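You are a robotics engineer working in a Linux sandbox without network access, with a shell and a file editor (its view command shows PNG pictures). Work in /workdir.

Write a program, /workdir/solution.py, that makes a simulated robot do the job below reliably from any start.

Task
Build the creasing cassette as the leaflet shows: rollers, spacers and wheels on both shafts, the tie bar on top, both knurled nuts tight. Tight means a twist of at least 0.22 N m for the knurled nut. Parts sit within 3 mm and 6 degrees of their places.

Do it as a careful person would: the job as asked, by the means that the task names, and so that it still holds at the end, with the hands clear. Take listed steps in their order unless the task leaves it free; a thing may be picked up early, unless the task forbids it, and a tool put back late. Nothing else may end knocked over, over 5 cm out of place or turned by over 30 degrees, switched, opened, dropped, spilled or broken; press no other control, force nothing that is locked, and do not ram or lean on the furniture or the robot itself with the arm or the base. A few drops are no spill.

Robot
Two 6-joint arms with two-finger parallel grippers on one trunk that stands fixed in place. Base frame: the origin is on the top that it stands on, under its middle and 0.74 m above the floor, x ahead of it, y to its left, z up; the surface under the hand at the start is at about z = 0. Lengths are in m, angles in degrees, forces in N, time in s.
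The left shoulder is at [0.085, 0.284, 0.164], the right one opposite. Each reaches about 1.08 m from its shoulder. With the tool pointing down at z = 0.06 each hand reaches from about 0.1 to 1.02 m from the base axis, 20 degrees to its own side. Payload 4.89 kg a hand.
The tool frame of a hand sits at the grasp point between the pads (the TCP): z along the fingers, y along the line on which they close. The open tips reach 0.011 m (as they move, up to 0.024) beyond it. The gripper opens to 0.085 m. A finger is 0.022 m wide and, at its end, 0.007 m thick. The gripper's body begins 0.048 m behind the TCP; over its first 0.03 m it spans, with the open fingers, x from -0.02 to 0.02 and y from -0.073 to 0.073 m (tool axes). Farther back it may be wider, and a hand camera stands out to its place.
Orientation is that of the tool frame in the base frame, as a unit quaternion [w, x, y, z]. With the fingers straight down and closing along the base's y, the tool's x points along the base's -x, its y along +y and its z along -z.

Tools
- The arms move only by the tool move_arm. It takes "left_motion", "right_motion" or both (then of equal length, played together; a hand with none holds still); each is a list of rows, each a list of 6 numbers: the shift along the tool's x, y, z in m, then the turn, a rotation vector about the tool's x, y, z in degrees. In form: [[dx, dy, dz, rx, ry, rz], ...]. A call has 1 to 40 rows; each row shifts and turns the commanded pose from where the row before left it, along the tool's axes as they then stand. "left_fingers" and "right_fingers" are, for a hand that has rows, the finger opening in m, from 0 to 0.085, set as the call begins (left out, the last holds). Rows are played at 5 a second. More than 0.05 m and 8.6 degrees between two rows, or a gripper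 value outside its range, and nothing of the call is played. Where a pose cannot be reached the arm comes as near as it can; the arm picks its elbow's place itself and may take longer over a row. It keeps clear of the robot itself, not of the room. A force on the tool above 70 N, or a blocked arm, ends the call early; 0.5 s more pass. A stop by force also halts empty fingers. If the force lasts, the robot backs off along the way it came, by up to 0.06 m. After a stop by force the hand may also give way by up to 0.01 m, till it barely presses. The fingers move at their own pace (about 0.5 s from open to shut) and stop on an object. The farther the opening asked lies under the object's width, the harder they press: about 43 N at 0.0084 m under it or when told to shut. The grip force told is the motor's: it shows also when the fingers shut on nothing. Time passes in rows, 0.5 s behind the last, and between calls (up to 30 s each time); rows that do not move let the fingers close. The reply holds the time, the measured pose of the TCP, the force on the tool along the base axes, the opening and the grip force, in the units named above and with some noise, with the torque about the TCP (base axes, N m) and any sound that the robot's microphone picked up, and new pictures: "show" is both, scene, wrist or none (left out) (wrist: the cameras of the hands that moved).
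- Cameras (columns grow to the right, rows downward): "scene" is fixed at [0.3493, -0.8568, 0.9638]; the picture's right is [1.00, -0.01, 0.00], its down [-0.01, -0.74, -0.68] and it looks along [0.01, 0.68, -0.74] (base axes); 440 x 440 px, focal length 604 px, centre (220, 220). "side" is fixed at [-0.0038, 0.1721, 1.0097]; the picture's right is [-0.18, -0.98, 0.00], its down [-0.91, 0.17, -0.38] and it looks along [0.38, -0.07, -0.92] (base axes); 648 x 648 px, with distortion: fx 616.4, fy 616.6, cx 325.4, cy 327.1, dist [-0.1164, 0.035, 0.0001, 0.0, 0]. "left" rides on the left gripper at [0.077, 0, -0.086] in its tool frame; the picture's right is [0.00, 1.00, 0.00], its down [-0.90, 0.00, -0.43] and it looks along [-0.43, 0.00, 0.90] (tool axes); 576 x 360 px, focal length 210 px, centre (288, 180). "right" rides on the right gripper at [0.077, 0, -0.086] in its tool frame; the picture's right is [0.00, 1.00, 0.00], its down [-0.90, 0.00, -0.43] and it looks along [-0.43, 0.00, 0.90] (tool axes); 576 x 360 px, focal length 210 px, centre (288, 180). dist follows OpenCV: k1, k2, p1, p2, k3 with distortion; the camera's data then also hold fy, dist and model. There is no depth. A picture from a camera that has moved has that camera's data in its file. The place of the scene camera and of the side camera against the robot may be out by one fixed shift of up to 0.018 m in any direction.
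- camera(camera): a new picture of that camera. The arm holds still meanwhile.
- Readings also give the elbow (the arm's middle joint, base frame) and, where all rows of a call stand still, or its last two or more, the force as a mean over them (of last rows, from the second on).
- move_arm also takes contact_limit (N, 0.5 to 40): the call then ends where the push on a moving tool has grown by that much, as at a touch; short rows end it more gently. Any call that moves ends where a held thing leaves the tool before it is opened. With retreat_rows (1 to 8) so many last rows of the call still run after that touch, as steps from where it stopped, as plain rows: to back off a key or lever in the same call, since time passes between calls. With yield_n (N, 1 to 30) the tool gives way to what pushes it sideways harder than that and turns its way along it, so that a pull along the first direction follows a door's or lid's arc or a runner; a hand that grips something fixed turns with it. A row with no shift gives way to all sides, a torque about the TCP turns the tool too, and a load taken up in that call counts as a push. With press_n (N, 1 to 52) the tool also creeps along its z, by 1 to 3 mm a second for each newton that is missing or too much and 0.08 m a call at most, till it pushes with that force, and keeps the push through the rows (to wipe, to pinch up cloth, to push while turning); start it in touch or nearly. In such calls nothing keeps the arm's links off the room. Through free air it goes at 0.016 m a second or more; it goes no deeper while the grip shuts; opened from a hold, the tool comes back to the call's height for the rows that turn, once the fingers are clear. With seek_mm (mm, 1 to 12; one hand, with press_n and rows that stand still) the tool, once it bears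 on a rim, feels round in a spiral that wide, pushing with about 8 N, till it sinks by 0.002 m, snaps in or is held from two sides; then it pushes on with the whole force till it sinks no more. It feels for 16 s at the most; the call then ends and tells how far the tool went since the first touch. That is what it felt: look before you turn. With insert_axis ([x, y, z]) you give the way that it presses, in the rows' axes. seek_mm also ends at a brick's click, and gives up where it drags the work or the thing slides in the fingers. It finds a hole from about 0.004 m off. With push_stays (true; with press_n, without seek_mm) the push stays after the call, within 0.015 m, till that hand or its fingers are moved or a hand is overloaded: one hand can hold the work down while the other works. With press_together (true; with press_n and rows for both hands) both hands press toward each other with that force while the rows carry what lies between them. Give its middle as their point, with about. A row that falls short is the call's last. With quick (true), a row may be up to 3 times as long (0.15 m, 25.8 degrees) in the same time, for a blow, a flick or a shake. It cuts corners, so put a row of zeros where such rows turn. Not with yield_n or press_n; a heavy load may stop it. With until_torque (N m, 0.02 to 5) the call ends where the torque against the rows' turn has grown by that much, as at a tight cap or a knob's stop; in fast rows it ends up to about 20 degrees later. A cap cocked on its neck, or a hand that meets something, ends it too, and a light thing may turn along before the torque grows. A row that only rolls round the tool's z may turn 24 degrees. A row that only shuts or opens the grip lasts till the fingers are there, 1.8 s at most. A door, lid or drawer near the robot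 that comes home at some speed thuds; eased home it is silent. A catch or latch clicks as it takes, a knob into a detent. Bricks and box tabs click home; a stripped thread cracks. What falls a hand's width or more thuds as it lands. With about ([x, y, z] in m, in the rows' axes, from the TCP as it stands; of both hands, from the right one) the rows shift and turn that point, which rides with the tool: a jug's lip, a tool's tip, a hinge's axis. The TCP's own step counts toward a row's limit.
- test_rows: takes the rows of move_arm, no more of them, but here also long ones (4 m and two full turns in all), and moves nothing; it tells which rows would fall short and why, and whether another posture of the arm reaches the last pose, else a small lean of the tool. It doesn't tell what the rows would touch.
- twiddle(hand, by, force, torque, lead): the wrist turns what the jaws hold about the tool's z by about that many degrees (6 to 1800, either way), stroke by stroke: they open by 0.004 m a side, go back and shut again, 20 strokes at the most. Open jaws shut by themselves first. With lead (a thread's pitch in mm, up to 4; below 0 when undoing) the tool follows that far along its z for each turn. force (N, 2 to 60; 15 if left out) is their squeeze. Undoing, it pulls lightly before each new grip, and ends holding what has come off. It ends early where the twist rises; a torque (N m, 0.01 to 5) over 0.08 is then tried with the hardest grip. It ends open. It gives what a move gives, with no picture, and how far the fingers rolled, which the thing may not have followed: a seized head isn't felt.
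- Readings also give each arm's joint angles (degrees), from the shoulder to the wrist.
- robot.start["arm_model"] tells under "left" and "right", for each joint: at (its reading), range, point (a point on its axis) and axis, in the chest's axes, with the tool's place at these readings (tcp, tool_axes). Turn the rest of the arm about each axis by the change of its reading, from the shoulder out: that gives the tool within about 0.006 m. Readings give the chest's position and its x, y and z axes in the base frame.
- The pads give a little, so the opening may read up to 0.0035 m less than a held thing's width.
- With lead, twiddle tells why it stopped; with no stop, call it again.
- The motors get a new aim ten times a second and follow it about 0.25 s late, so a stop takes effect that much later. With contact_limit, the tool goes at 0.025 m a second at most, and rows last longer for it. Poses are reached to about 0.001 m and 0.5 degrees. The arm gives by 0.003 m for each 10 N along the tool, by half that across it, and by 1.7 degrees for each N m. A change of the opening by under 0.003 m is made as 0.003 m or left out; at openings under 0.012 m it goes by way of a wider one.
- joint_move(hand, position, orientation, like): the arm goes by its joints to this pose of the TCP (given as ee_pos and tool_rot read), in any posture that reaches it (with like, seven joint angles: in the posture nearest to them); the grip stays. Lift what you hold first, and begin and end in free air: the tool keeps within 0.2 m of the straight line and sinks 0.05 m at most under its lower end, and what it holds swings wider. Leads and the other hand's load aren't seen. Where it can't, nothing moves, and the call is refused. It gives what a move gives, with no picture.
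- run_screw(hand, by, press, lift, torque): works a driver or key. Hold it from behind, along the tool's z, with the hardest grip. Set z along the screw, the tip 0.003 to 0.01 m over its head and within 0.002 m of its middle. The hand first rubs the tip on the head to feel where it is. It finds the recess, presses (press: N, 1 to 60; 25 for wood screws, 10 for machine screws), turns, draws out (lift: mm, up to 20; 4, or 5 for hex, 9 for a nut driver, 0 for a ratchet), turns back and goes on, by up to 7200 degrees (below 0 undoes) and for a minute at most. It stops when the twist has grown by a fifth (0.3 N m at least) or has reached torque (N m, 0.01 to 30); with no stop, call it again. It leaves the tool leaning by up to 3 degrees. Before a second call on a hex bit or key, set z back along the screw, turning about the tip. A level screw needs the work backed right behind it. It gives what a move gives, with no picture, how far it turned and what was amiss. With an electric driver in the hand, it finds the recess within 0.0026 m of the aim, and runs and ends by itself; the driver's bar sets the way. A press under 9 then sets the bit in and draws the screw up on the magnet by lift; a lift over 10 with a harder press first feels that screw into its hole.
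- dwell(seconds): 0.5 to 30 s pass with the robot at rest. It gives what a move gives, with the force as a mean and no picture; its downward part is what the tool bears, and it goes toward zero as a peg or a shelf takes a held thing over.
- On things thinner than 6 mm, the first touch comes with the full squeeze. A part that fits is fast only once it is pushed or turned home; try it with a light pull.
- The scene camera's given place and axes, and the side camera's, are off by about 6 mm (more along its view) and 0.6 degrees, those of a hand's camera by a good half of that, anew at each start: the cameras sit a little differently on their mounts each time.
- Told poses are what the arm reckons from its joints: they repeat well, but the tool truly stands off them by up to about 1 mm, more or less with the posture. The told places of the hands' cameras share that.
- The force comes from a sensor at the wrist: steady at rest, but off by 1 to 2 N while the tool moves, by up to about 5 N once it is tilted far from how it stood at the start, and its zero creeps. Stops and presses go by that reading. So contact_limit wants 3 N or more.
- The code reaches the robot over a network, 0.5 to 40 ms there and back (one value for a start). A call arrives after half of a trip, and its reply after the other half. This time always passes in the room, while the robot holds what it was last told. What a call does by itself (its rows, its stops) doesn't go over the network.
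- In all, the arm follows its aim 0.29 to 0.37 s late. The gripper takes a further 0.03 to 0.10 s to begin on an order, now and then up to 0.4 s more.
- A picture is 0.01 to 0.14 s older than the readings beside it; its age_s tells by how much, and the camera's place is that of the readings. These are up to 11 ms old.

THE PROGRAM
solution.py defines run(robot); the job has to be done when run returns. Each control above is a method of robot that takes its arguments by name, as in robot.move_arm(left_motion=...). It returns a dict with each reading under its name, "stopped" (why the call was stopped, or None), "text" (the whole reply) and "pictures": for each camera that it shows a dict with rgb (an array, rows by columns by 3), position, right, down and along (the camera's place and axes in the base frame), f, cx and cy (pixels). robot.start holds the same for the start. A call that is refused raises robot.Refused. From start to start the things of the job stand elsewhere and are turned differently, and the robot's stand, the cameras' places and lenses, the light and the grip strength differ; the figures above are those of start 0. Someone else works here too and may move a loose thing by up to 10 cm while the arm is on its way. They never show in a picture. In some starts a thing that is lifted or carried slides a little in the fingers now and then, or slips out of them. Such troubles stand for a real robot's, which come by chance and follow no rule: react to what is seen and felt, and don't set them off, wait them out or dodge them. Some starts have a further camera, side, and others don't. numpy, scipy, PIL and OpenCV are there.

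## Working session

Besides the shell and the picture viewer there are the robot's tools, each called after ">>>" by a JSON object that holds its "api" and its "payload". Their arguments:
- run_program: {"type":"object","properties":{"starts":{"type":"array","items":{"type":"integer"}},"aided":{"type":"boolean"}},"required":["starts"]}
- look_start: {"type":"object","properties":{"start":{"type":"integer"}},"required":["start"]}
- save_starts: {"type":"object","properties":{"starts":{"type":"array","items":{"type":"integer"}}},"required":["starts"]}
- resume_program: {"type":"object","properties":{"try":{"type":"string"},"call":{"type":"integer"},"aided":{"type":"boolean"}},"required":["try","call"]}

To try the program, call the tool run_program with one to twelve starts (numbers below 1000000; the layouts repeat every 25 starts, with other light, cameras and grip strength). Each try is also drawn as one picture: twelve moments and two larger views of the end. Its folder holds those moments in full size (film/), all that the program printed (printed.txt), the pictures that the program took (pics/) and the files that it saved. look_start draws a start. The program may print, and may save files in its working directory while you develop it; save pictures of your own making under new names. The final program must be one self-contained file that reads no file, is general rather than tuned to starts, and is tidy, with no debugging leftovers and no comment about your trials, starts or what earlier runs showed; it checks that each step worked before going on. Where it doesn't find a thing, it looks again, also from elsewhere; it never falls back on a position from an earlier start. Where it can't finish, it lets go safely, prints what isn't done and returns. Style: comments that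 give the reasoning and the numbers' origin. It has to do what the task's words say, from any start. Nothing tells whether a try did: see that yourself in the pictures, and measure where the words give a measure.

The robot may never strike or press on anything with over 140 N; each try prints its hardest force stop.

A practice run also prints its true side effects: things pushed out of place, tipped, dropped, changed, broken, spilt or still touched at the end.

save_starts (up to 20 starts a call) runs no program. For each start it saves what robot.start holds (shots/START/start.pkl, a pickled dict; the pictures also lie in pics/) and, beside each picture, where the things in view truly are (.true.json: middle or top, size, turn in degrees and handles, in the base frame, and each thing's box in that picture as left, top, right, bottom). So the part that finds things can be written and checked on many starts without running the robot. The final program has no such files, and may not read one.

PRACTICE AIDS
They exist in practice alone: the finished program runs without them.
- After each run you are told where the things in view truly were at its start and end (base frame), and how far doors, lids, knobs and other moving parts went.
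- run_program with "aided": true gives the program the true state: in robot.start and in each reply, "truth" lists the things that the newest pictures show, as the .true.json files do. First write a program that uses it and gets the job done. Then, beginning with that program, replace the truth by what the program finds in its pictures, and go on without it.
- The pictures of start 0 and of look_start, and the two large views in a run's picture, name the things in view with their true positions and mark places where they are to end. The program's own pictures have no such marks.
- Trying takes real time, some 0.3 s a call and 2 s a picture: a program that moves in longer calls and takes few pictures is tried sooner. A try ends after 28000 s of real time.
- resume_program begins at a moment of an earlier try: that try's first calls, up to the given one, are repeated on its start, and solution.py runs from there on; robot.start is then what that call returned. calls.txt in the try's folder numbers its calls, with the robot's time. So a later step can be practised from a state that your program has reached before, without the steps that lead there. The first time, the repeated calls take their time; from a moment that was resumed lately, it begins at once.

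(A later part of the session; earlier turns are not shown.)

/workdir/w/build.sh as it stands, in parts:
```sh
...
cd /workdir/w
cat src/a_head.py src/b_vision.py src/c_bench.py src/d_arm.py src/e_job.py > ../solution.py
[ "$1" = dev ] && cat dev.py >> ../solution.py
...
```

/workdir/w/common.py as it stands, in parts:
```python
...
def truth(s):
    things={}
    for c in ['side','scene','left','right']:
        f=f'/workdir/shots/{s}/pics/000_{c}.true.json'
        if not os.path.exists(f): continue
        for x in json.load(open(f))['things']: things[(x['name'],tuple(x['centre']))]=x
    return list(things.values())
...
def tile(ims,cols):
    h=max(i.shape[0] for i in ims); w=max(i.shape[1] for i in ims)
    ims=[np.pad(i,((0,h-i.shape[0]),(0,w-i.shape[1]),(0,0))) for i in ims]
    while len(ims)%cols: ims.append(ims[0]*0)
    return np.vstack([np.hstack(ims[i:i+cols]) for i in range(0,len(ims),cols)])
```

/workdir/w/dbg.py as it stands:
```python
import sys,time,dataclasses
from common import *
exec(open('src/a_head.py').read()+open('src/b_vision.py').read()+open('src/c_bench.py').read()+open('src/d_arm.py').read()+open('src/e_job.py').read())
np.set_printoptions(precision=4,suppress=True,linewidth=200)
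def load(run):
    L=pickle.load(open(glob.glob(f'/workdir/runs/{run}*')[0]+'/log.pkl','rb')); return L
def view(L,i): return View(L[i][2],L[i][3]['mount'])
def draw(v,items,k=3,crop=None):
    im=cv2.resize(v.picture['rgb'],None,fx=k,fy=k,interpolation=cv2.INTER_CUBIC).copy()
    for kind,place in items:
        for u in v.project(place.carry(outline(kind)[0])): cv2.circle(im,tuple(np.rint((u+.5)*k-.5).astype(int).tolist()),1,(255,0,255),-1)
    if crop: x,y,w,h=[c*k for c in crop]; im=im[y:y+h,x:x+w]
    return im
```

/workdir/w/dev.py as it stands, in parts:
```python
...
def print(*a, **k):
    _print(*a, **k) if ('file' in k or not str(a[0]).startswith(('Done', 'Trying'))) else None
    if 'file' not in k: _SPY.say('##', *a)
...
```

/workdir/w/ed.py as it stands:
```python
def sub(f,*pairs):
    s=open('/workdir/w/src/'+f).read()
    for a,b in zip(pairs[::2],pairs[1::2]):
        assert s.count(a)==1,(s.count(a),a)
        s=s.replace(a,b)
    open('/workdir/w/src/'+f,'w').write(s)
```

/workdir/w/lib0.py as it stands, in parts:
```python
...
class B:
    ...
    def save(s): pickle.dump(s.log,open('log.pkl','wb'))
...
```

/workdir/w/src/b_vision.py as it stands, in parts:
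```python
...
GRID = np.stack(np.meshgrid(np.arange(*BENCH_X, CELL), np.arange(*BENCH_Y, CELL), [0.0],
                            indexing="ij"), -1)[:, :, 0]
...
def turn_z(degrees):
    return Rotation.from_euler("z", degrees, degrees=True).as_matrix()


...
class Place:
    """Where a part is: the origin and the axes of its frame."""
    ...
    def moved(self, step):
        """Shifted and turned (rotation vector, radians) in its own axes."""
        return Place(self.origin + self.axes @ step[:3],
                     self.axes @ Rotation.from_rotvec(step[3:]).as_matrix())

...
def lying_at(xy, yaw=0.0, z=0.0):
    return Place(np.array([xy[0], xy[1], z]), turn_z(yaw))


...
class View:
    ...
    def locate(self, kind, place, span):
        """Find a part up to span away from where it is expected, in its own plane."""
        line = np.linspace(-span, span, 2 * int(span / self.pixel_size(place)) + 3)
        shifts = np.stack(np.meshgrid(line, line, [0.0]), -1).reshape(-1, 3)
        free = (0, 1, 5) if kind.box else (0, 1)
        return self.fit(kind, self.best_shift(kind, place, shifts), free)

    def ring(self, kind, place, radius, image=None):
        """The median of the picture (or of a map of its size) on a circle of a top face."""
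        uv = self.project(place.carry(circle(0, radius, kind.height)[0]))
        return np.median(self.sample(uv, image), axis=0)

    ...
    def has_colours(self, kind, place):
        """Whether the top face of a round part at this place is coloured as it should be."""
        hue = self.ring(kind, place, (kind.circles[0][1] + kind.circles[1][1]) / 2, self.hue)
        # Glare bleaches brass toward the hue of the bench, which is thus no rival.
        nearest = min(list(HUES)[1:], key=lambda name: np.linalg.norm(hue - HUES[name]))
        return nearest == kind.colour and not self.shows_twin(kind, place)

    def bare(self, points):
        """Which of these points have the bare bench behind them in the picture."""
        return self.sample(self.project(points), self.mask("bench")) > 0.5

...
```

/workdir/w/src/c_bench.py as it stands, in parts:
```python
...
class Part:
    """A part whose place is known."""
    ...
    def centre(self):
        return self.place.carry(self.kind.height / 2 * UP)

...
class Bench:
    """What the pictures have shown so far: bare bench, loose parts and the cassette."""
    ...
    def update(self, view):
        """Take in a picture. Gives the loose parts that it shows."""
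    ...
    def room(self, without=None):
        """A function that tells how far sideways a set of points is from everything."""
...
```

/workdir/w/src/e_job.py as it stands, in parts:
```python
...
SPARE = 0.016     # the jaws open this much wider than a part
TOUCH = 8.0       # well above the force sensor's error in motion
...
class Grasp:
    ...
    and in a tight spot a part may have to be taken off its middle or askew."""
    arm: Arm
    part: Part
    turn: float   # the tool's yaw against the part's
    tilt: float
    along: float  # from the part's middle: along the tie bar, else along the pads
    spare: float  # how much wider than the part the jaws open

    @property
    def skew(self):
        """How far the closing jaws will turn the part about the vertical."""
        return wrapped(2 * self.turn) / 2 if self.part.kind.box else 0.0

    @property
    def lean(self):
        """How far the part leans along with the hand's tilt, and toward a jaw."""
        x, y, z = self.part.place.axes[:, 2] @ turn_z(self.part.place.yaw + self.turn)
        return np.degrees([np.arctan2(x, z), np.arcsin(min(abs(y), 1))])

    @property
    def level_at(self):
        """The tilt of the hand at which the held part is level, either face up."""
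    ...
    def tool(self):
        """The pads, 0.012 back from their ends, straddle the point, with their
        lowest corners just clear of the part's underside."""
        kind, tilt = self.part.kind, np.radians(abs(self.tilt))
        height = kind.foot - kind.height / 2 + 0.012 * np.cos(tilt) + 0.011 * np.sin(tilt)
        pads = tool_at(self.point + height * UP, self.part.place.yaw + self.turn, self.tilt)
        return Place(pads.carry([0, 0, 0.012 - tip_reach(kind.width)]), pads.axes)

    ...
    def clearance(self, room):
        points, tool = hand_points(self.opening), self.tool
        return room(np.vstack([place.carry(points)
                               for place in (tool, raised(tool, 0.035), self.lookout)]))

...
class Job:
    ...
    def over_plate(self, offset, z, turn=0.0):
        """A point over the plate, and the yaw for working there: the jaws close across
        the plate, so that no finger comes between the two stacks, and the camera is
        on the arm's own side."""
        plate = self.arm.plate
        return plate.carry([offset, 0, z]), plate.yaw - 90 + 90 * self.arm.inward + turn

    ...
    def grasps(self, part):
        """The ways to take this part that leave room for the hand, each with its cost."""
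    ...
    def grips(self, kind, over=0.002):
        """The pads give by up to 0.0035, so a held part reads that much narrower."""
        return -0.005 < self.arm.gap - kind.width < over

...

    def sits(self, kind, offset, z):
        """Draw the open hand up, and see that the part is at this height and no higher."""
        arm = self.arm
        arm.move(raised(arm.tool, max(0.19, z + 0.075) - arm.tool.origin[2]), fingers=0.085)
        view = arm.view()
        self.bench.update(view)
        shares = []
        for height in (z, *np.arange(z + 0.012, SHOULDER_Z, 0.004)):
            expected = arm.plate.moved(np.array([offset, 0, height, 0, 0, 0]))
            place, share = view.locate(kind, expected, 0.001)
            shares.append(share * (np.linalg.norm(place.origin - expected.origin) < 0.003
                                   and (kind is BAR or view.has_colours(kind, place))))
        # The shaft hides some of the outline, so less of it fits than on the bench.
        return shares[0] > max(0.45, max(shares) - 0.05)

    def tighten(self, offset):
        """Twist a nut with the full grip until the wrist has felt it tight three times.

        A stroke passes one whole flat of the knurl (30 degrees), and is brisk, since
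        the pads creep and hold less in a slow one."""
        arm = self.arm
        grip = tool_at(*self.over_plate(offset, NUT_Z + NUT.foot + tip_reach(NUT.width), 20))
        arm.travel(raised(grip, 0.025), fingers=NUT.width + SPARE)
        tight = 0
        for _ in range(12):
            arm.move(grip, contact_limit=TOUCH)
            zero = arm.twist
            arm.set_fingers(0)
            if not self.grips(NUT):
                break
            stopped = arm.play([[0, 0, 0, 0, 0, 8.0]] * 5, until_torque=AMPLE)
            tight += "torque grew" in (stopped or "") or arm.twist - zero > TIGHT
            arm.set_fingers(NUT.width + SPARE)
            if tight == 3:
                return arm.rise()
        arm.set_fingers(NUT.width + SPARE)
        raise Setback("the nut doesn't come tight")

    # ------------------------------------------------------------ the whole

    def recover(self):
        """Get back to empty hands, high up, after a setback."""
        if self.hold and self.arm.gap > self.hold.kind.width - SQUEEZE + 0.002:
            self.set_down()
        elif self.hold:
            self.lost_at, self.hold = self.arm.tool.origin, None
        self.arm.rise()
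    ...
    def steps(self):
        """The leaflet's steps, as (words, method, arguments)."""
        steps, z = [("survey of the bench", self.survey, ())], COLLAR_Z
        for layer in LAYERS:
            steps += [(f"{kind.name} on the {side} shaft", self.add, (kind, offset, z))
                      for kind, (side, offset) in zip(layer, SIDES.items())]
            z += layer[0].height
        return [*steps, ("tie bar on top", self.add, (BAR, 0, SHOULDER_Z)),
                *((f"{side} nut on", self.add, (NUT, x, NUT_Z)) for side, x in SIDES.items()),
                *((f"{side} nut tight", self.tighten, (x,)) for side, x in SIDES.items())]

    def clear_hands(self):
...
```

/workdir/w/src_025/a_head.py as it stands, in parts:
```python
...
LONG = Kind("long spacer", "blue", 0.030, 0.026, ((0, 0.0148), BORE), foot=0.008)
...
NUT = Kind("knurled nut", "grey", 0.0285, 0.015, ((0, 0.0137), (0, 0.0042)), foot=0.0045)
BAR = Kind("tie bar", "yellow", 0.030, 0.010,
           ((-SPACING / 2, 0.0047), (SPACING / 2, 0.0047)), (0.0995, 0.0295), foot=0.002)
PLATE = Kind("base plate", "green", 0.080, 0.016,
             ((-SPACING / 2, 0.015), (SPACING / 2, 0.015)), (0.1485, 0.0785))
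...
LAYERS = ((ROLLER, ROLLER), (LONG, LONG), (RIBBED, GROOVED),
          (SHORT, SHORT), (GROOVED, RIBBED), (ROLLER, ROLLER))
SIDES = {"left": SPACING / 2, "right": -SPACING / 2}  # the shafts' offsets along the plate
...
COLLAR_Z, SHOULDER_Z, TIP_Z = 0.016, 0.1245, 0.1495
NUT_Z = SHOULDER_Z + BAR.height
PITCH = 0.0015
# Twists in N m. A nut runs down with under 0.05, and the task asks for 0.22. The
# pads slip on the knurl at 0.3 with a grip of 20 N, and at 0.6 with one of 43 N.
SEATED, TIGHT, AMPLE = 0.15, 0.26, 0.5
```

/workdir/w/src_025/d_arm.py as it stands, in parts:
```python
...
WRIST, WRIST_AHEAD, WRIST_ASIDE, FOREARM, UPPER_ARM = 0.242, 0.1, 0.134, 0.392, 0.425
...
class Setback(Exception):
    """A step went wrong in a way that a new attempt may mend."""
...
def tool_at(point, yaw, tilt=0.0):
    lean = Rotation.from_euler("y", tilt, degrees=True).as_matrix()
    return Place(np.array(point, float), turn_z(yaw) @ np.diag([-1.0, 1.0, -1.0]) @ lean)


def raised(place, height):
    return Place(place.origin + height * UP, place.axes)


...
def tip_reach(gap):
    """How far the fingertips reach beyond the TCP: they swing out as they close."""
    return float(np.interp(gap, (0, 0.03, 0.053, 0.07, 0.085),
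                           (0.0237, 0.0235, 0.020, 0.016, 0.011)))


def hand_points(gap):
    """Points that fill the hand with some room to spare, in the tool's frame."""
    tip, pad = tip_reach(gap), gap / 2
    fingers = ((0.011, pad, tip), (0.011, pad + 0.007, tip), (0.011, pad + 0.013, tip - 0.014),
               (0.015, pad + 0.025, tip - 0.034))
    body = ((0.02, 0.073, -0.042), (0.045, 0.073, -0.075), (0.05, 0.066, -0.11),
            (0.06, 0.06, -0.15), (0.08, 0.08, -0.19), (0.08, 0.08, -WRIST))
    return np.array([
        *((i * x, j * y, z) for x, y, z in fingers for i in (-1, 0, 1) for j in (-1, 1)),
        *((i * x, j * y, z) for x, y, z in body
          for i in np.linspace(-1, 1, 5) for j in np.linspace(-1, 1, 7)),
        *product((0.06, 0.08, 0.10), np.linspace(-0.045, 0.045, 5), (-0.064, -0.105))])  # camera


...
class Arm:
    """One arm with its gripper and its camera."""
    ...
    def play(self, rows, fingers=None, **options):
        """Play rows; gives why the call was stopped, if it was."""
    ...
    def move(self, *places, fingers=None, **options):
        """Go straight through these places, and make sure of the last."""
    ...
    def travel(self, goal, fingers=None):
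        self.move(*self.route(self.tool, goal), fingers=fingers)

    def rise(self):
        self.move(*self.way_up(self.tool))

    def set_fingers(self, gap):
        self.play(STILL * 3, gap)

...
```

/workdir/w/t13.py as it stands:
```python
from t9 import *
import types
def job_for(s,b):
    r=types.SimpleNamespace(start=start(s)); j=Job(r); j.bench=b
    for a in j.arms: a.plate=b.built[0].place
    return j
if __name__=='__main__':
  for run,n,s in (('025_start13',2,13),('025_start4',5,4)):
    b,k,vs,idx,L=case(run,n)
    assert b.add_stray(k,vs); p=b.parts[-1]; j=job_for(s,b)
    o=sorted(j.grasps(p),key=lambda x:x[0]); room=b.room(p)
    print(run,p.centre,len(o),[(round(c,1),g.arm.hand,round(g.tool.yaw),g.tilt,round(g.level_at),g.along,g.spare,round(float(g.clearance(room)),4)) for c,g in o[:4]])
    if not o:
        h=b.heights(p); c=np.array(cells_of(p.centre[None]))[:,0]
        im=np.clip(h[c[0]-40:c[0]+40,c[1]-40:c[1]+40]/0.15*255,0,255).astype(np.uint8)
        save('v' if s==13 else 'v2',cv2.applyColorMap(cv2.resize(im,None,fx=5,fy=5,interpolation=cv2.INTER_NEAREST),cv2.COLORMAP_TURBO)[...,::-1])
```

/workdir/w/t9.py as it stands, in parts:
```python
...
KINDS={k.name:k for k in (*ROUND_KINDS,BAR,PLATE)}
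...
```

```bash
cd /workdir; grep -o -E "stopped in row [0-9]+ \([a-z]+ hand\): .*" runs/026_start39/trace.txt | sed -E 's/row [0-9]+//' | sort | uniq -c; n=$(grep -n -E "stopped.*(70|force on the tool (was|exc|pass)|too)" runs/026_start39/trace.txt | grep -v "left the tool" | head -1 | cut -d: -f1); echo line $n; grep -n -B12 -A14 "wasn't caught" runs/026_start39/trace.txt | cut -c1-210; sed -n 308,318p runs/026_start31/calls.txt | cut -c1-160
```

```text
      8 stopped in  (left hand): it sank and bears again, or is held from two sides 
      1 stopped in  (left hand): the force on the tool changed by as much as was asked 
      1 stopped in  (left hand): the force on the tool passed its limit at 70 N (the readings are from after the stop) 
      2 stopped in  (left hand): the held thing left the tool 
      2 stopped in  (left hand): the held thing left the tool; the commanded pose is now the measured one
      5 stopped in  (right hand): it sank and bears again, or is held from two sides 
      2 stopped in  (right hand): the force on the tool changed by as much as was asked 
line 250
190-   >> feel_on left short spacer on plate [ 0.03   -0.0009  0.0757]
191-161 add/thread_on/let_go/set_fingers [3, 0.046] t 358.6 [0.3753, 0.1194, 0.1025] F [0.6, -0.1, 0.0] T -0.01 gap 0.0464 0.1  
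192-162 add/sits/move [3, 0.085] t 359.9 [0.3754, 0.1195, 0.1901] F [0.5, 0.0, -0.2] T -0.02 gap 0.0851 0.1  
193-163 PIC 38 left add/sits/view
194-## Done: short spacer on the left shaft
195-   >> plan left short spacer [0.3022 0.215  0.007 ] lean 0 turn -45 tilt 0 level_at 0 along 0 clear 0.0432
196-165 add/take/travel/move [12, 0.046] t 364.2 [0.3016, 0.2151, 0.087] F [0.3, -0.4, 0.4] T 0.02 gap 0.0464 0.1  
197-166 PIC 39 left add/take/view
198-167 add/take/move [2] t 365.8 [0.3013, 0.2141, 0.0612] F [0.3, 0.2, 0.4] T -0.01 gap 0.0464 0.2  
199-168 add/take/move [2, 8.0] t 368.1 [0.302, 0.2142, 0.0273] F [0.2, -0.1, 0.4] T 0.01 gap 0.0464 0.0  
200-169 add/take/set_fingers [3, 0.02] t 369.5 [0.302, 0.2142, 0.0272] F [0.2, -0.2, 0.4] T 0.01 gap 0.0205 0.0  
201-170 add/take/set_fingers [3, 0.046] t 371.0 [0.302, 0.2142, 0.0273] F [0.3, 0.0, 0.2] T 0.02 gap 0.0464 0.1  
202:## Trying again: the short spacer wasn't caught by the jaws
203-171 recover/rise/move [6] t 372.8 [0.3122, 0.205, 0.2193] F [0.2, -0.3, -0.2] T 0.0 gap 0.0464 0.1  
204-173 search/views_from/travel/move [10, 0.085] t 376.0 [0.2865, 0.2276, 0.2199] F [0.5, -0.3, -0.2] T -0.02 gap 0.0851 0.1  
205-174 PIC 40 left add/search/views_from/view
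206-176 search/views_from/travel/move [10, 0.085] t 378.8 [0.2505, 0.061, 0.2209] F [-0.1, 0.3, 0.0] T 0.0 gap 0.0851 0.0  
207-177 PIC 41 left add/search/views_from/view
208-179 search/views_from/travel/move [10, 0.085] t 381.5 [0.3425, 0.0613, 0.2203] F [-1.4, -1.1, -0.2] T -0.13 gap 0.0851 0.0  
209-180 PIC 42 left add/search/views_from/view
210-182 search/views_from/travel/move [10, 0.085] t 384.2 [0.4388, 0.0977, 0.2194] F [-1.4, -1.2, -0.4] T -0.15 gap 0.0851 0.0  
211-183 PIC 43 left add/search/views_from/view
212-185 search/views_from/travel/move [10, 0.085] t 386.9 [0.4588, 0.1986, 0.2202] F [-1.4, -1.4, -0.1] T -0.14 gap 0.0851 0.1  
213-186 PIC 44 left add/search/views_from/view
214-188 search/views_from/travel/move [10, 0.085] t 389.6 [0.4452, 0.2897, 0.2205] F [-0.1, -0.8, -0.1] T -0.02 gap 0.0851 0.0  
215-189 PIC 45 left add/search/views_from/view
216-   >> add_stray 0 short spacer 6 views 1s short spacer [0.2562 0.1777 0.007 ] lean 0
308 860.7 s move_arm
309 921.0 s twiddle
310 922.0 s move_arm
311 946.2 s twiddle
312 947.4 s move_arm
313 947.4 s camera
314 953.0 s move_arm
315 954.8 s move_arm
316 956.3 s move_arm
317 958.3 s move_arm
318 959.7 s move_arm
```

```bash
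cd /workdir; grep -n -B12 -A12 "passed its limit" runs/026_start39/trace.txt | cut -c1-250; for s in 45 37; do echo == $s; grep -n -B9 -A3 -E "in the fingers' way|can't be seen in its" runs/026_start$s/trace.txt | cut -c1-230; done
```

```text
387-   >> plan left rubber pull roller [0.3363 0.3198 0.009 ] lean 0 turn -15 tilt 0 level_at 0 along 0 clear 0.0960
388-351 add/take/travel/move [12, 0.069] t 723.9 [0.3365, 0.3192, 0.0833] F [0.0, 0.3, 0.1] T 0.01 gap 0.0693 0.0  
389-352 PIC 76 left add/take/view
390-353 add/take/move [2] t 725.6 [0.3355, 0.3194, 0.0573] F [0.4, -0.1, 0.3] T -0.01 gap 0.0693 0.1  
391-354 add/take/move [2, 8.0] t 727.8 [0.336, 0.3195, 0.0234] F [0.1, -0.2, -0.1] T 0.0 gap 0.0693 0.0  
392-355 add/take/set_fingers [3, 0.043] t 729.3 [0.336, 0.3194, 0.0235] F [-0.2, 0.1, 0.1] T -0.01 gap 0.0519 28.4  
393-   >> take seat [-0.0001 -0.      0.0235]
394-356 add/travel/move [19] t 733.7 [0.3746, 0.0628, 0.2084] F [0.0, 0.0, -0.5] T -0.02 gap 0.0519 28.8  
395-357 PIC 77 left add/inspect/view
396-   >> inspect seat [ 0.0005 -0.      0.0235]
397-358 add/move [2] t 734.9 [0.3741, 0.0612, 0.1778] F [0.4, 0.3, -0.7] T 0.01 gap 0.0519 29.0  
398-359 add/thread_on/move [2, 8.0] t 736.8 [0.374, 0.0613, 0.1514] F [0.1, 0.1, -0.5] T 0.01 gap 0.0519 28.0  
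399:360 add/thread_on/feel_on [3, 8.0, 4] t 744.9 [0.3749, 0.0615, 0.1291] F [0.1, 1.1, 0.5] T -0.01 gap 0.0513 33.0 stopped in row 3 (left hand): the force on the tool passed its limit at 70 N (the readings are from after the stop) 
400-   >> feel_on left rubber pull roller on plate [-0.0273 -0.0008  0.1056]
401-361 add/thread_on/let_go/set_fingers [3, 0.069] t 746.4 [0.3749, 0.0615, 0.1291] F [0.2, 0.3, 0.0] T -0.01 gap 0.0695 0.0  
402-362 add/sits/move [3, 0.085] t 747.6 [0.3745, 0.0613, 0.1902] F [0.2, -0.1, -0.7] T -0.01 gap 0.0851 0.2  
403-363 PIC 78 left add/sits/view
404-## Done: rubber pull roller on the right shaft
405-   >> plan left tie bar [0.1979 0.1827 0.005 ] lean 0 turn 180 tilt 0 level_at 0 along 0 clear 0.0628
406-365 add/take/travel/move [13, 0.046] t 752.4 [0.1983, 0.1832, 0.0848] F [-0.2, -0.1, 0.1] T 0.0 gap 0.0464 0.1  
407-366 PIC 79 left add/take/view
408-367 add/take/move [2] t 754.2 [0.1972, 0.1833, 0.0608] F [0.2, -0.3, 0.1] T -0.01 gap 0.0464 0.1  
409-368 add/take/move [2, 8.0] t 756.4 [0.1973, 0.1831, 0.0258] F [0.0, -0.2, -0.2] T 0.01 gap 0.0464 0.0  
410-369 add/take/set_fingers [3, 0.02] t 757.9 [0.1972, 0.1831, 0.026] F [0.3, -0.3, 0.1] T 0.0 gap 0.0299 32.3  
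411-   >> take seat [ 0.0006 -0.      0.026 ]
== 45
387-330 PIC 68 right add/sits/view
388-## Done: left nut on
389-331 call_in/park/travel/move [21] t 842.4 [0.4178, -0.4803, 0.4192] F [0.7, 0.9, 0.0] T 0.02 gap 0.0853 0.1  
390-332 call_in/park/travel/move [2] t 843.5 [0.4198, -0.4808, 0.42] F [0.2, 0.7, -0.6] T 0.02 gap 0.0853 0.1  
391-   >> plan left knurled nut [0.3021 0.1456 0.0075] lean 0 turn -15 tilt 0 level_at 0 along 0 clear 0.0056
392-334 add/take/travel/move [18, 0.0445] t 848.2 [0.3017, 0.1451, 0.0889] F [0.2, 0.2, -1.1] T 0.01 gap 0.0452 0.0  
393-335 PIC 69 left add/take/view
394-336 add/take/move [2] t 849.9 [0.3009, 0.1464, 0.0629] F [0.8, 0.4, -0.7] T 0.0 gap 0.0452 0.1  
395-337 add/take/move [2, 8.0] t 851.8 [0.3009, 0.1458, 0.04] F [1.0, 0.4, -0.6] T -0.01 gap 0.0452 0.0 stopped in row 1 (left hand): the force on the tool changed by as much as was asked 
396:## Trying again: the knurled nut or something else was in the fingers' way
397-338 recover/rise/move [5] t 853.5 [0.3015, 0.1459, 0.2199] F [0.6, 0.3, -0.9] T -0.02 gap 0.0452 0.1  
398-340 search/views_from/travel/move [10, 0.085] t 857.0 [0.2884, 0.1602, 0.2204] F [1.0, 1.0, -1.1] T -0.02 gap 0.0853 0.0  
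399-341 PIC 70 left add/search/views_from/view
== 37
125-111 PIC 28 left add/inspect/view
126-   >> inspect seat [-0.0003  0.      0.0313]
127-112 add/move [2] t 236.8 [0.3751, 0.0633, 0.1863] F [-0.1, 0.6, -0.3] T -0.01 gap 0.0299 38.1  
128-113 add/thread_on/move [2, 8.0] t 238.8 [0.3749, 0.0631, 0.1583] F [-0.3, 0.6, -0.1] T -0.01 gap 0.0299 39.1  
129-114 add/thread_on/feel_on [3, 8.0, 4] t 247.4 [0.3747, 0.0622, 0.101] F [1.0, -0.6, 0.5] T -0.02 gap 0.0299 38.1 stopped in row 3 (left hand): it sank and bears again, or is held from two sides 
130-   >> feel_on left long spacer on plate [-0.0286 -0.0001  0.0697]
131-115 add/thread_on/let_go/set_fingers [3, 0.046] t 248.9 [0.3747, 0.0622, 0.101] F [0.3, 0.6, 0.1] T -0.02 gap 0.0455 0.1  
132-116 add/sits/move [3, 0.085] t 250.3 [0.3746, 0.0621, 0.1902] F [-0.3, 0.5, -0.3] T -0.03 gap 0.0853 0.0  
133-117 PIC 29 left add/sits/view
134:## Trying again: the long spacer can't be seen in its place
135-118 recover/rise/move [3] t 252.2 [0.3729, 0.0619, 0.22] F [0.3, 1.1, -0.3] T -0.03 gap 0.0853 0.0  
136-120 search/views_from/travel/move [10, 0.085] t 255.3 [0.3612, 0.0774, 0.2194] F [-0.2, 0.6, 0.2] T -0.02 gap 0.0853 0.1  
137-121 PIC 30 left add/search/views_from/view
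```

```bash
cd /workdir; grep -E "add_stray|## Trying|>> plan" runs/026_start37/trace.txt | sed -n 1,24p | cut -c1-150; echo; grep -A22 "in the fingers' way" runs/026_start45/trace.txt | grep -E ">>|##|take" | cut -c1-200;  grep -B8 "knurled nut isn't where" runs/026_start45/trace.txt | cut -c1-170; cd w; cat > t10.py <<'E'
from dbg import *
a=load('026_start37'); b=load('026_start45')
save('v',tile([cv2.resize(a[29][2]['rgb'][40:220,200:380],None,fx=2,fy=2,interpolation=cv2.INTER_CUBIC),b[69][2]['rgb'][:,100:476],b[70][2]['rgb'][:,100:476]],3))
E
python3 t10.py
```

```text
   >> plan right rubber pull roller [ 0.3863 -0.2008  0.009 ] lean 0 turn 30 tilt 0 level_at 0 along 0 clear 0.0747
   >> plan left rubber pull roller [0.1529 0.0636 0.009 ] lean 0 turn -75 tilt 0 level_at 0 along 0 clear 0.0611
   >> plan left long spacer [0.4243 0.2998 0.013 ] lean 0 turn -15 tilt 0 level_at 0 along 0 clear 0.0240
   >> plan left long spacer [0.4529 0.2293 0.013 ] lean 0 turn -30 tilt 0 level_at 0 along 0 clear 0.0240
## Trying again: the long spacer can't be seen in its place
   >> add_stray 0 long spacer 6 views 3s False
   >> add_stray 1 long spacer 9 views 2s False
   >> add_stray 2 long spacer 14 views 2s False
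   >> add_stray 3 long spacer 19 views 2s False
   >> add_stray 4 long spacer 24 views 2s False
   >> add_stray 5 long spacer 29 views 3s False
   >> plan None
   >> add_stray 6 long spacer 5 views 1s False
   >> plan None
   >> add_stray 7 long spacer 10 views 1s long spacer [0.3747 0.0611 0.0465] lean 2
   >> plan right long spacer [0.3747 0.0611 0.0465] lean 2 turn -135 tilt 45 level_at 47 along 0 clear 0.0064
   >> plan left long spacer [0.2177 0.0384 0.013 ] lean 0 turn -135 tilt 0 level_at 0 along 0 clear 0.0288
   >> plan right ribbed creasing wheel [ 0.3296 -0.0647  0.008 ] lean 0 turn 60 tilt 0 level_at 0 along 0 clear 0.0611
   >> plan right grooved creasing wheel [ 0.1795 -0.2028  0.008 ] lean 0 turn 60 tilt 15 level_at 15 along 0 clear 0.1622
## Trying again: stopped in row 4 (right hand): the held thing left the tool; the commanded pose is now the measured one
   >> add_stray 8 grooved creasing wheel 5 views 10s grooved creasing wheel [ 0.18   -0.2017  0.008 ] lean 0
   >> plan right grooved creasing wheel [ 0.18   -0.2017  0.008 ] lean 0 turn 90 tilt 15 level_at 15 along 0 clear 0.1622
   >> plan right grooved creasing wheel [ 0.196  -0.1642  0.008 ] lean 0 turn 0 tilt 0 level_at 0 along 0 clear 0.1724
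   >> plan left short spacer [0.4654 0.3546 0.007 ] lean 0 turn -15 tilt 0 level_at 0 along 0 clear 0.0540

## Trying again: the knurled nut or something else was in the fingers' way
   >> add_stray 1 knurled nut 6 views 7s knurled nut [0.3007 0.1464 0.0075] lean 0
   >> plan left knurled nut [0.3007 0.1464 0.0075] lean 0 turn 150 tilt -15 level_at -15 along 0 clear 0.0220
359 add/take/travel/move [18, 0.0445] t 884.2 [0.2821, 0.1465, 0.0901] F [0.7, -0.9, -0.9] T 0.04 gap 0.0452 0.0  
360 PIC 76 left add/take/view
## Trying again: the knurled nut isn't where it was
   >> plan left knurled nut [0.3004 0.1456 0.0075] lean 0 turn 0 tilt -15 level_at -15 along 0 clear 0.0220
363 add/take/travel/move [12, 0.0445] t 891.0 [0.2818, 0.1461, 0.0896] F [1.5, 0.5, -1.6] T 0.01 gap 0.0452 0.0  
353 search/views_from/travel/move [10, 0.085] t 869.1 [0.4539, 0.1076, 0.2199] F [0.5, -0.4, -0.4] T -0.04 gap 0.0853 0.1  
354 PIC 74 left add/search/views_from/view
356 search/views_from/travel/move [10, 0.085] t 871.9 [0.4524, 0.1997, 0.2196] F [0.5, 0.2, -1.1] T -0.02 gap 0.0853 0.0  
357 PIC 75 left add/search/views_from/view
   >> add_stray 1 knurled nut 6 views 7s knurled nut [0.3007 0.1464 0.0075] lean 0
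   >> plan left knurled nut [0.3007 0.1464 0.0075] lean 0 turn 150 tilt -15 level_at -15 along 0 clear 0.0220
359 add/take/travel/move [18, 0.0445] t 884.2 [0.2821, 0.1465, 0.0901] F [0.7, -0.9, -0.9] T 0.04 gap 0.0452 0.0  
360 PIC 76 left add/take/view
## Trying again: the knurled nut isn't where it was
```

View /workdir/w/v.png

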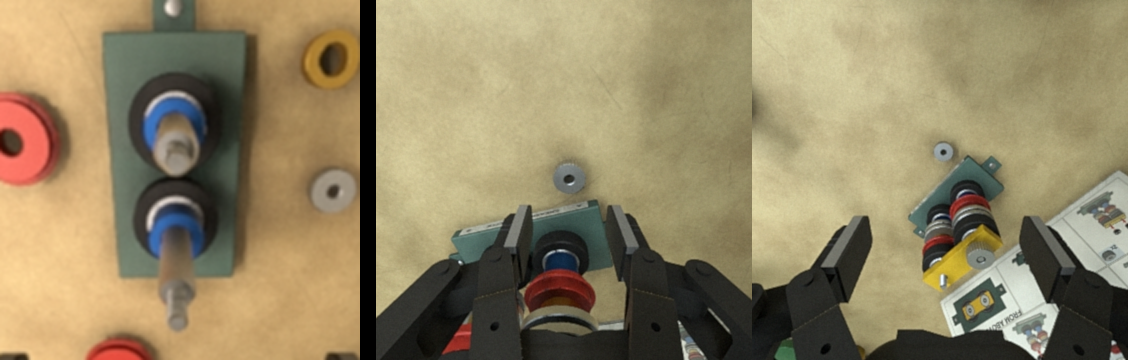

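```bash
cd /workdir/w; cat > t14.py <<'E'
from dbg import *
import re,sys
seq=[];z=COLLAR_Z
for layer in LAYERS:
    seq+=[(k,o,z) for k,o in zip(layer,SIDES.values())]; z+=layer[0].height
seq+=[(BAR,0,SHOULDER_Z)]+[(NUT,o,NUT_Z) for o in SIDES.values()]
def cases(runs):
    for run in runs:
        L=load(run); txt=open(f'/workdir/runs/{run}/trace.txt').read()
        pl={h:lying_at(np.array(o.split(),float),float(y)) for h,o,y in re.findall(r'(right|left) mount \[.*?\] plate \[(.*?)\] ([-0-9.]+)',txt)}
        n=-1
        for line in txt.split('\n'):
            if line.startswith('## Done'): n+=1
            m=re.match(r'\d+ PIC (\d+) (\w+) add/sits',line)
            if m: yield run,view(L,int(m[1])),pl[m[2]],*seq[n]
if __name__=='__main__':
    R={}
    for run,v,plate,kind,offset,z in cases([os.path.basename(d) for d in sorted(glob.glob('/workdir/runs/026_*'))]):
        out=[]
        for height in (z, *np.arange(z + 0.012, SHOULDER_Z, 0.004)):
            e = plate.moved(np.array([offset, 0, height, 0, 0, 0]))
            place, share = v.locate(kind, e, 0.001)
            out.append((share,np.linalg.norm(place.origin-e.origin)<0.003,kind is BAR or v.has_colours(kind,place)))
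        R.setdefault((kind.name[:8],round(z,3)),[]).append(f"{out[0][0]:.2f}{'' if out[0][1] else 'D'}{'' if out[0][2] else 'C'}/{max([s*a*b for s,a,b in out[1:]]+[0]):.2f}".replace('0.','.'))
    for k,r in R.items(): print(k,' '.join(sorted(r)[:10]))
E
python3 t14.py
```

```text
('rubber p', 0.016) .74/.55 .75/.32 .76/.53 .76/.56 .76/.59 .76/.61 .77/.28 .78/.23 .78/.30 .78/.31
('long spa', 0.034) .55/.00 .64/.00 .66/.00 .66/.00 .66/.00 .67/.00 .68/.00 .68/.00 .68/.00 .68/.52
('ribbed c', 0.06) .52/.51 .53/.39 .54/.38 .54/.50 .56/.52 .59/.42 .60/.38 .60/.38 .62/.43 .63/.54
('grooved ', 0.06) .61/.42 .72/.48 .73/.44 .75/.44 .76/.45 .77/.43 .78/.42 .78/.46 .80/.47 .81/.48
('short sp', 0.076) .60/.50 .60/.52 .65/.48 .66/.43 .68/.42 .68/.46 .70/.54 .71/.47 .71/.48 .71/.54
('grooved ', 0.09) .74/.37 .75/.46 .75/.49 .76/.48 .78/.37 .78/.45 .79/.40 .79/.40 .79/.50 .81/.43
('ribbed c', 0.09) .68/.48 .70/.46 .71/.39 .71/.42 .72/.33 .72/.36 .72/.38 .74/.37 .75/.50 .75/.52
('rubber p', 0.106) .87/.00 .87/.00 .87/.00 .88/.36 .89/.00 .89/.00 .89/.00 .89/.00 .89/.00 .89/.00
('tie bar', 0.124) .56/.00 .58/.00 .61/.00 .64/.00 .69/.00 .70/.00 .71/.00 .75/.00 .78/.00 .79/.00
('knurled ', 0.135) .72/.00 .72/.00 .78/.00 .78/.00 .80/.00 .80/.00 .81/.00 .83/.00 .83/.00 .83/.00
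```

```bash
cd /workdir/w; cat > t10.py <<'E'
from t14 import *
for run,v,plate,kind,offset,z in cases(['026_start37']):
    if kind is not LONG: continue
    for d in (0,0.0001,-0.0001,0.0002):
        out=[]
        for height in (z, *np.arange(z + 0.012, SHOULDER_Z, 0.004)):
            e = plate.moved(np.array([offset+d, d, height, 0, 0, 0]))
            place, share = v.locate(kind, e, 0.001)
            out.append((round(share,2),round(float(np.linalg.norm(place.origin-e.origin)),4),v.has_colours(kind,place)))
        print(offset,out[:4], v.ring(kind,plate.moved(np.array([offset,0,z,0,0,0])),0.0116,v.hue))
E
python3 t10.py
```

```text
0.028 [(0.66, 0.0006, True), (0.33, 0.0021, False), (0.32, 0.0008, False), (0.35, 0.0006, False)] [-0.7622  1.2002]
0.028 [(0.7, 0.0005, True), (0.33, 0.0022, False), (0.31, 0.001, False), (0.32, 0.0006, False)] [-0.7622  1.2002]
0.028 [(0.69, 0.0007, True), (0.34, 0.0021, False), (0.32, 0.0008, False), (0.31, 0.0006, False)] [-0.7622  1.2002]
0.028 [(0.68, 0.0004, True), (0.35, 0.0024, False), (0.33, 0.0012, False), (0.32, 0.0006, False)] [-0.7622  1.2002]
-0.028 [(0.69, 0.0011, True), (0.76, 0.003, True), (0.56, 0.0038, True), (0.3, 0.0012, False)] [-0.7065  1.1579]
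-0.028 [(0.7, 0.0014, True), (0.75, 0.0029, True), (0.63, 0.004, True), (0.3, 0.0012, False)] [-0.7065  1.1579]
-0.028 [(0.67, 0.0011, True), (0.75, 0.003, True), (0.49, 0.0034, True), (0.29, 0.001, False)] [-0.7065  1.1579]
-0.028 [(0.67, 0.0015, True), (0.75, 0.0028, True), (0.6, 0.0039, True), (0.3, 0.0013, False)] [-0.7065  1.1579]
-0.028 [(0.67, 0.0008, True), (0.61, 0.0033, True), (0.38, 0.002, False), (0.4, 0.0006, False)] [-0.7237  1.1759]
-0.028 [(0.65, 0.001, True), (0.62, 0.0033, True), (0.37, 0.0022, False), (0.38, 0.0006, False)] [-0.7237  1.1759]
-0.028 [(0.63, 0.0006, True), (0.62, 0.0034, True), (0.39, 0.0018, False), (0.39, 0.0004, False)] [-0.7237  1.1759]
-0.028 [(0.66, 0.0011, True), (0.65, 0.0032, True), (0.41, 0.0022, False), (0.37, 0.0007, False)] [-0.7237  1.1759]
```

```bash
cd /workdir; cat w/src/a_head.py w/src/b_vision.py w/src/c_bench.py w/src/d_arm.py > solution.py; cat >> solution.py <<'E'
def run(robot):
    arm = Arm(robot, "right"); home = arm.tool
    def nut():
        T = robot.camera(camera="scene").get("truth")
        th = T['things'] if isinstance(T, dict) and 'things' in T else T
        if isinstance(th, dict): th = sum([v if isinstance(v, list) else v.get('things', []) for v in th.values()], [])
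        return [x['yaw'] for x in th if 'nut' in x['name'] and x['centre'][1] > 0.1]
    def stroke(phase, rows, **k):
        arm.move(Place(home.origin, turn_z(phase) @ home.axes), contact_limit=8)
        zero = arm.twist; arm.set_fingers(0)
        s = arm.play(rows, **k); t = arm.twist - zero; g = arm.reply['right_grip_force']
        arm.set_fingers(0.0445)
        return f"{t:.2f}" + ('S' + s[15] if s and 'torque' in s else '')
    print('nut', nut())
    R = [[0, 0, 0, 0, 0, 8.0]] * 5
    for lim in (0.25, 0.3):
        print('until', lim, [stroke(p, R, until_torque=lim) for p in range(0, 30, 5)], nut())
    print('phase', [stroke(p, R, until_torque=0.5) for p in range(0, 30, 4)], nut())
    print('until .35', [stroke(p, R, until_torque=0.35) for p in range(0, 30, 5)], nut())
    R = [[0, 0, 0, 0, 0, 20.0]] * 2
    print('fast', [stroke(p, R, until_torque=0.5) for p in range(0, 30, 5)], nut())
    R = [[0, 0, 0, 0, 0, 4.0]] * 10
    print('slow .25', [stroke(p, R, until_torque=0.25) for p in range(0, 30, 5)], nut())
E
```

```text
(no output)
```

>>> {"api": "resume_program", "payload": {"try": "026_start31", "call": 315, "aided": true}}

```text
start 31: the program ran to its end; ended at 1195 s after 160 calls; force stops 0; side effects: none; picture: runs/027_start31/film.png
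truly, at the start (base frame, m): rubber pull roller middle [0.39, -0.204, 0.009], turned -51.0 degrees; long spacer middle [0.295, 0.212, 0.013], turned -85.0 degrees; ribbed creasing wheel middle [0.293, -0.188, 0.008], turned -179.0 degrees; short spacer middle [0.484, 0.058, 0.007], turned 96.0 degrees; grooved creasing wheel middle [0.272, -0.046, 0.008], turned -30.0 degrees; rubber pull roller middle [0.213, 0.298, 0.009], turned 137.0 degrees; rubber pull roller middle [0.179, 0.097, 0.009], turned 34.0 degrees; long spacer middle [0.1, 0.107, 0.013], turned -157.0 degrees; grooved creasing wheel middle [0.432, -0.043, 0.008], turned 95.0 degrees; short spacer middle [0.401, 0.236, 0.007], turned -58.0 degrees; ribbed creasing wheel middle [0.272, 0.422, 0.008], turned -127.0 degrees; rubber pull roller middle [0.444, 0.44, 0.009], turned 21.0 degrees; tie bar middle [0.427, 0.344, 0.005], turned -136.0 degrees; knurled nut middle [0.573, -0.164, 0.008], turned 178.0 degrees; knurled nut middle [0.453, -0.282, 0.008], turned -13.0 degrees; chalk tub middle [0.63, 0.57, 0.038], turned -79.0 degrees
truly, at the end (base frame, m): rubber pull roller middle [0.375, 0.118, 0.025], turned 7.0 degrees; long spacer middle [0.375, 0.118, 0.047], turned -137.0 degrees; ribbed creasing wheel middle [0.375, 0.118, 0.068], turned -130.0 degrees; short spacer middle [0.375, 0.061, 0.083], turned -168.0 degrees; grooved creasing wheel middle [0.375, 0.062, 0.068], turned 0.0 degrees; rubber pull roller middle [0.375, 0.061, 0.115], turned 92.0 degrees; rubber pull roller middle [0.375, 0.119, 0.115], turned 21.0 degrees; long spacer middle [0.375, 0.062, 0.047], turned -169.0 degrees; grooved creasing wheel middle [0.375, 0.118, 0.098], turned -168.0 degrees; short spacer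 middle [0.375, 0.118, 0.083], turned -130.0 degrees; ribbed creasing wheel middle [0.375, 0.061, 0.098], turned 135.0 degrees; rubber pull roller middle [0.375, 0.061, 0.025], turned -40.0 degrees; tie bar middle [0.376, 0.089, 0.13], turned 90.0 degrees; knurled nut middle [0.375, 0.061, 0.143], turned -173.0 degrees; knurled nut middle [0.375, 0.118, 0.143], turned 54.0 degrees; leaflet middle [0.631, 0.09, 0.133], turned -88.0 degrees
nut [64.0]
until 0.25 ['-0.15S3', '-0.06S3', '-0.12S4', '-0.04S5', '-0.03S2', '-0.03S3'] [56.0]
until 0.3 ['-0.10S4', '0.02S3', '-0.02S4', '0.13', '0.23', '-0.01S3'] [55.0]
phase ['0.19', '0.01', '-0.02', '0.09', '0.11', '0.25', '0.29', '0.26'] [55.0]
until .35 ['0.14', '0.05', '0.12', '0.16', '0.14', '0.32'] [54.0]
fast ['0.14', '0.07', '0.10', '0.18', '0.19', '0.30'] [54.0]
slow .25 ['-0.19S5', '-0.12S7', '-0.05S8', '-0.02S2', '-0.14S3', '-0.11S4'] [54.0]
```

```bash
cd /workdir/w; python3 - <<'E'
from ed import sub
sub('a_head.py',
'''# Twists in N m. A nut runs down with under 0.05, and the task asks for 0.22. The
# pads slip on the knurl at 0.3 with a grip of 20 N, and at 0.6 with one of 43 N.
SEATED, TIGHT, AMPLE = 0.15, 0.26, 0.5
''','''# Twists in N m. A nut runs down with under 0.05, the task asks for 0.22, and the
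# wrist reads to about 0.02. The pads slip on the knurl at 0.3 with a grip of 20 N
# and at 0.6 with one of 43 N, so they can't overtighten an M8 thread.
SEATED, TIGHT = 0.15, 0.25
''')
s=open('src/e_job.py').read()
a=s.index('    def sits(self'); b=s.index('    # ------------------------------------------------------------ the whole')
s=s[:a]+'''    def sits(self, kind, offset, z):
        """Draw the open hand up, and see that the part is at this height and no higher.
        In doubt, look again from the front."""
        arm, look_z = self.arm, max(0.19, z + 0.075)
        arm.move(raised(arm.tool, look_z - arm.tool.origin[2]), fingers=0.085)
        if self.shows_seated(kind, offset, z):
            return True
        arm.travel(tool_at(*self.over_plate(offset, look_z, -90 * arm.inward)))
        return self.shows_seated(kind, offset, z)

    def shows_seated(self, kind, offset, z):
        view = self.arm.view()
        self.bench.update(view)
        shares = []
        for height in (z, *np.arange(z + 0.012, SHOULDER_Z, 0.004)):
            expected = self.arm.plate.moved(np.array([offset, 0, height, 0, 0, 0]))
            place, share = view.locate(kind, expected, 0.001)
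            shares.append(share * (np.linalg.norm(place.origin - expected.origin) < 0.003
                                   and (kind is BAR or view.has_colours(kind, place))))
        # The shaft hides some of the outline, so less of it fits than on the bench.
        return shares[0] > max(0.45, max(shares) - 0.1)

    def twist_home(self, offset):
        """Twist a nut with the full grip. Gives whether the wrist has felt it tight,
        which is believed after three strokes that met the twist asked for."""
        arm, tight = self.arm, 0
        height = NUT_Z + NUT.foot + tip_reach(NUT.width)
        grip = tool_at(*self.over_plate(offset, height, 20))
        arm.travel(raised(grip, 0.025), fingers=NUT.width + SPARE)
        for _ in range(12):
            arm.move(grip, contact_limit=TOUCH)
            arm.set_fingers(0)
            if not self.grips(NUT):
                break
            # The pads hold best against a corner of the knurl, and 40 degrees pass one.
            # After a stop the hand springs back a little, so the last stroke has none.
            stop = {"until_torque": TIGHT} if tight < 3 else {}
            stopped = arm.play([[0, 0, 0, 0, 0, 8.0]] * 5, **stop)
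            tight += "torque grew" in (stopped or "")
            arm.set_fingers(NUT.width + SPARE)
            if not stop:
                break
        arm.set_fingers(NUT.width + SPARE)
        arm.rise()
        return tight == 3

    def tighten(self):
        """Tighten both nuts, once both bear on the tie bar."""
        loose = [side for side, offset in SIDES.items() if not self.twist_home(offset)]
        if loose:
            raise Setback(f"the {' and the '.join(loose)} nut didn't feel tight")

'''+s[b:]
open('src/e_job.py','w').write(s)
sub('e_job.py','''                *((f"{side} nut tight", self.tighten, (x,)) for side, x in SIDES.items())]
''','''                ("both nuts tight", self.tighten, ())]
''')
sub('d_arm.py','''    @property
    def twist(self):
        """The twist with which the hand turns something clockwise, seen from above."""
        return self.reply[f"{self.hand}_wrist_torque"][2]

''','',
'''    body = ((0.02, 0.073, -0.042), (0.045, 0.073, -0.075), (0.05, 0.066, -0.11),
            (0.06, 0.06, -0.15), (0.08, 0.08, -0.19), (0.08, 0.08, -WRIST))
''','''    body = ((0.02, 0.073, -0.042), (0.045, 0.073, -0.07), (0.063, 0.07, -0.088),
            (0.065, 0.066, -0.12), (0.07, 0.07, -0.15), (0.08, 0.08, -0.19), (0.08, 0.08, -WRIST))
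''')
E
cat > t15.py <<'E'
# are all parts next to the finished stacks still graspable with the hand model?
from t13 import *
from t14 import seq
for s in range(25):
    b=Bench(); b.bare[:]=True; b.bare[(GRID[...,0]>0.53)&(np.abs(GRID[...,1]-0.09)<0.2)]=False; b.bare[np.hypot(GRID[...,0],GRID[...,1])<0.075]=False
    plate=lying_at((0.375,0.09),90); b.built=[Part(PLATE,plate)]
    b.parts=[Part(KINDS[x['name']],lying_at(x['centre'],x['yaw'])) for x in truth(s) if x['name'] in KINDS and x['name']!='base plate']
    u=[]
    for p in b.parts:
        if all(np.linalg.norm(p.centre-q.centre)>0.01 for q in u): u.append(p)
    b.parts=u; j=job_for(s,b); out=[]
    for p in list(b.parts):
        if np.linalg.norm(p.centre[:2]-(0.375,0.09))>0.15: continue
        last=max(i for i,q in enumerate(seq) if q[0] is p.kind); first=min(i for i,q in enumerate(seq) if q[0] is p.kind)
        b.built=[Part(PLATE,plate)]+[Part(k,plate.moved(np.array([o,0,z,0,0,0]))) for k,o,z in seq[:last]]
        keep=b.parts; b.parts=[q for q in keep if q is p or any(k is q.kind for k,_,_ in seq[last+1:])]
        o=sorted(j.grasps(p),key=lambda x:x[0]); room=b.room(p)
        out.append(f'{p.kind.name[:7]}{p.centre[:2].round(2)}:'+(f'n{len(o)} t{o[0][1].tilt} c{o[0][1].clearance(room):.3f}' if o else 'NONE'))
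        b.parts=keep
    print(s,' | '.join(out),flush=True)
E
python3 t15.py
```

```text
0 short s[0.47 0.05]:n10 t0 c0.010 | rubber [0.28 0.15]:n186 t0 c0.014 | short s[0.32 0.23]:n400 t0 c0.019 | ribbed [0.23 0.06]:n406 t0 c0.034
1 short s[0.46 0.14]:n4 t45 c0.004
2 grooved[0.27 0.14]:n242 t0 c0.022 | short s[0.45 0.16]:n18 t0 c0.007 | ribbed [0.26 0.03]:n354 t0 c0.019
3 long sp[0.26 0.08]:n344 t0 c0.024 | long sp[0.46 0.1 ]:NONE
4 long sp[0.28 0.15]:n288 t0 c0.017 | short s[0.27 0.01]:n400 t0 c0.019 | grooved[0.46 0.18]:n62 t0 c0.016 | rubber [0.47 0.05]:n10 t0 c0.008
5 rubber [0.27 0.08]:n250 t0 c0.015
6 long sp[0.3  0.21]:n436 t0 c0.042 | short s[0.48 0.06]:n4 t15 c0.006 | grooved[ 0.43 -0.04]:n288 t0 c0.019 | short s[0.4  0.24]:n354 t0 c0.018
7 rubber [0.24 0.09]:n384 t0 c0.022
8 rubber [0.28 0.17]:n240 t0 c0.017
9 long sp[0.48 0.13]:n18 t0 c0.010 | tie bar[0.28 0.17]:n418 t0 c0.004 | knurled[0.45 0.02]:n22 t45 c0.006
10 long sp[0.27 0.08]:n310 t0 c0.026 | ribbed [0.46 0.16]:n6 t0 c0.006 | knurled[0.46 0.02]:n16 t45 c0.006
11 rubber [ 0.4  -0.05]:n328 t0 c0.020 | long sp[0.46 0.18]:n78 t0 c0.022 | knurled[0.49 0.01]:n8 t45 c0.009
12 short s[0.46 0.15]:n10 t0 c0.012 | ribbed [0.28 0.11]:n170 t0 c0.010 | knurled[0.48 0.08]:n4 t0 c0.011
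13 rubber [0.28 0.14]:n140 t-15 c0.025 | rubber [0.27 0.03]:n320 t0 c0.022 | short s[0.33 0.23]:n388 t0 c0.024 | knurled[0.47 0.07]:NONE
14 short s[0.3  0.22]:n404 t0 c0.032 | ribbed [0.47 0.06]:n2 t0 c0.009 | knurled[0.24 0.09]:n386 t0 c0.018
15 grooved[0.32 0.22]:n396 t0 c0.026 | grooved[0.26 0.05]:n384 t0 c0.018 | knurled[0.45 0.03]:n16 t45 c0.006
16 rubber [ 0.33 -0.03]:n278 t0 c0.014 | rubber [0.47 0.05]:n4 t0 c0.004 | tie bar[0.47 0.16]:n48 t35 c0.014
17 rubber [0.23 0.05]:n384 t0 c0.038 | ribbed [0.27 0.15]:n254 t0 c0.016 | knurled[0.46 0.05]:n4 t55 c0.004
18 grooved[0.27 0.13]:n276 t0 c0.020
19 long sp[0.25 0.02]:n428 t0 c0.018 | long sp[0.28 0.07]:n196 t0 c0.013 | rubber [0.28 0.16]:n288 t0 c0.018 | knurled[0.46 0.12]:NONE
20 rubber [ 0.3  -0.03]:n396 t0 c0.025 | long sp[0.29 0.09]:n116 t0 c0.006 | ribbed [ 0.46 -0.01]:n105 t0 c0.021 | knurled[0.3  0.14]:n107 t-15 c0.018
21 grooved[0.46 0.01]:n30 t0 c0.012 | knurled[0.29 0.14]:n134 t-15 c0.024
22 grooved[0.24 0.15]:n414 t0 c0.026 | tie bar[0.41 0.23]:n442 t0 c0.015 | knurled[0.29 0.08]:n88 t-15 c0.026
23 ribbed [0.47 0.07]:n2 t0 c0.008 | grooved[ 0.43 -0.05]:n292 t0 c0.018 | short s[0.42 0.21]:n166 t0 c0.020 | rubber [0.29 0.16]:n140 t0 c0.007 | knurled[0.47 0.14]:n10 t0 c0.010
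24 rubber [0.47 0.09]:n4 t0 c0.006 | grooved[0.27 0.03]:n362 t0 c0.022 | rubber [0.25 0.12]:n360 t0 c0.018
```

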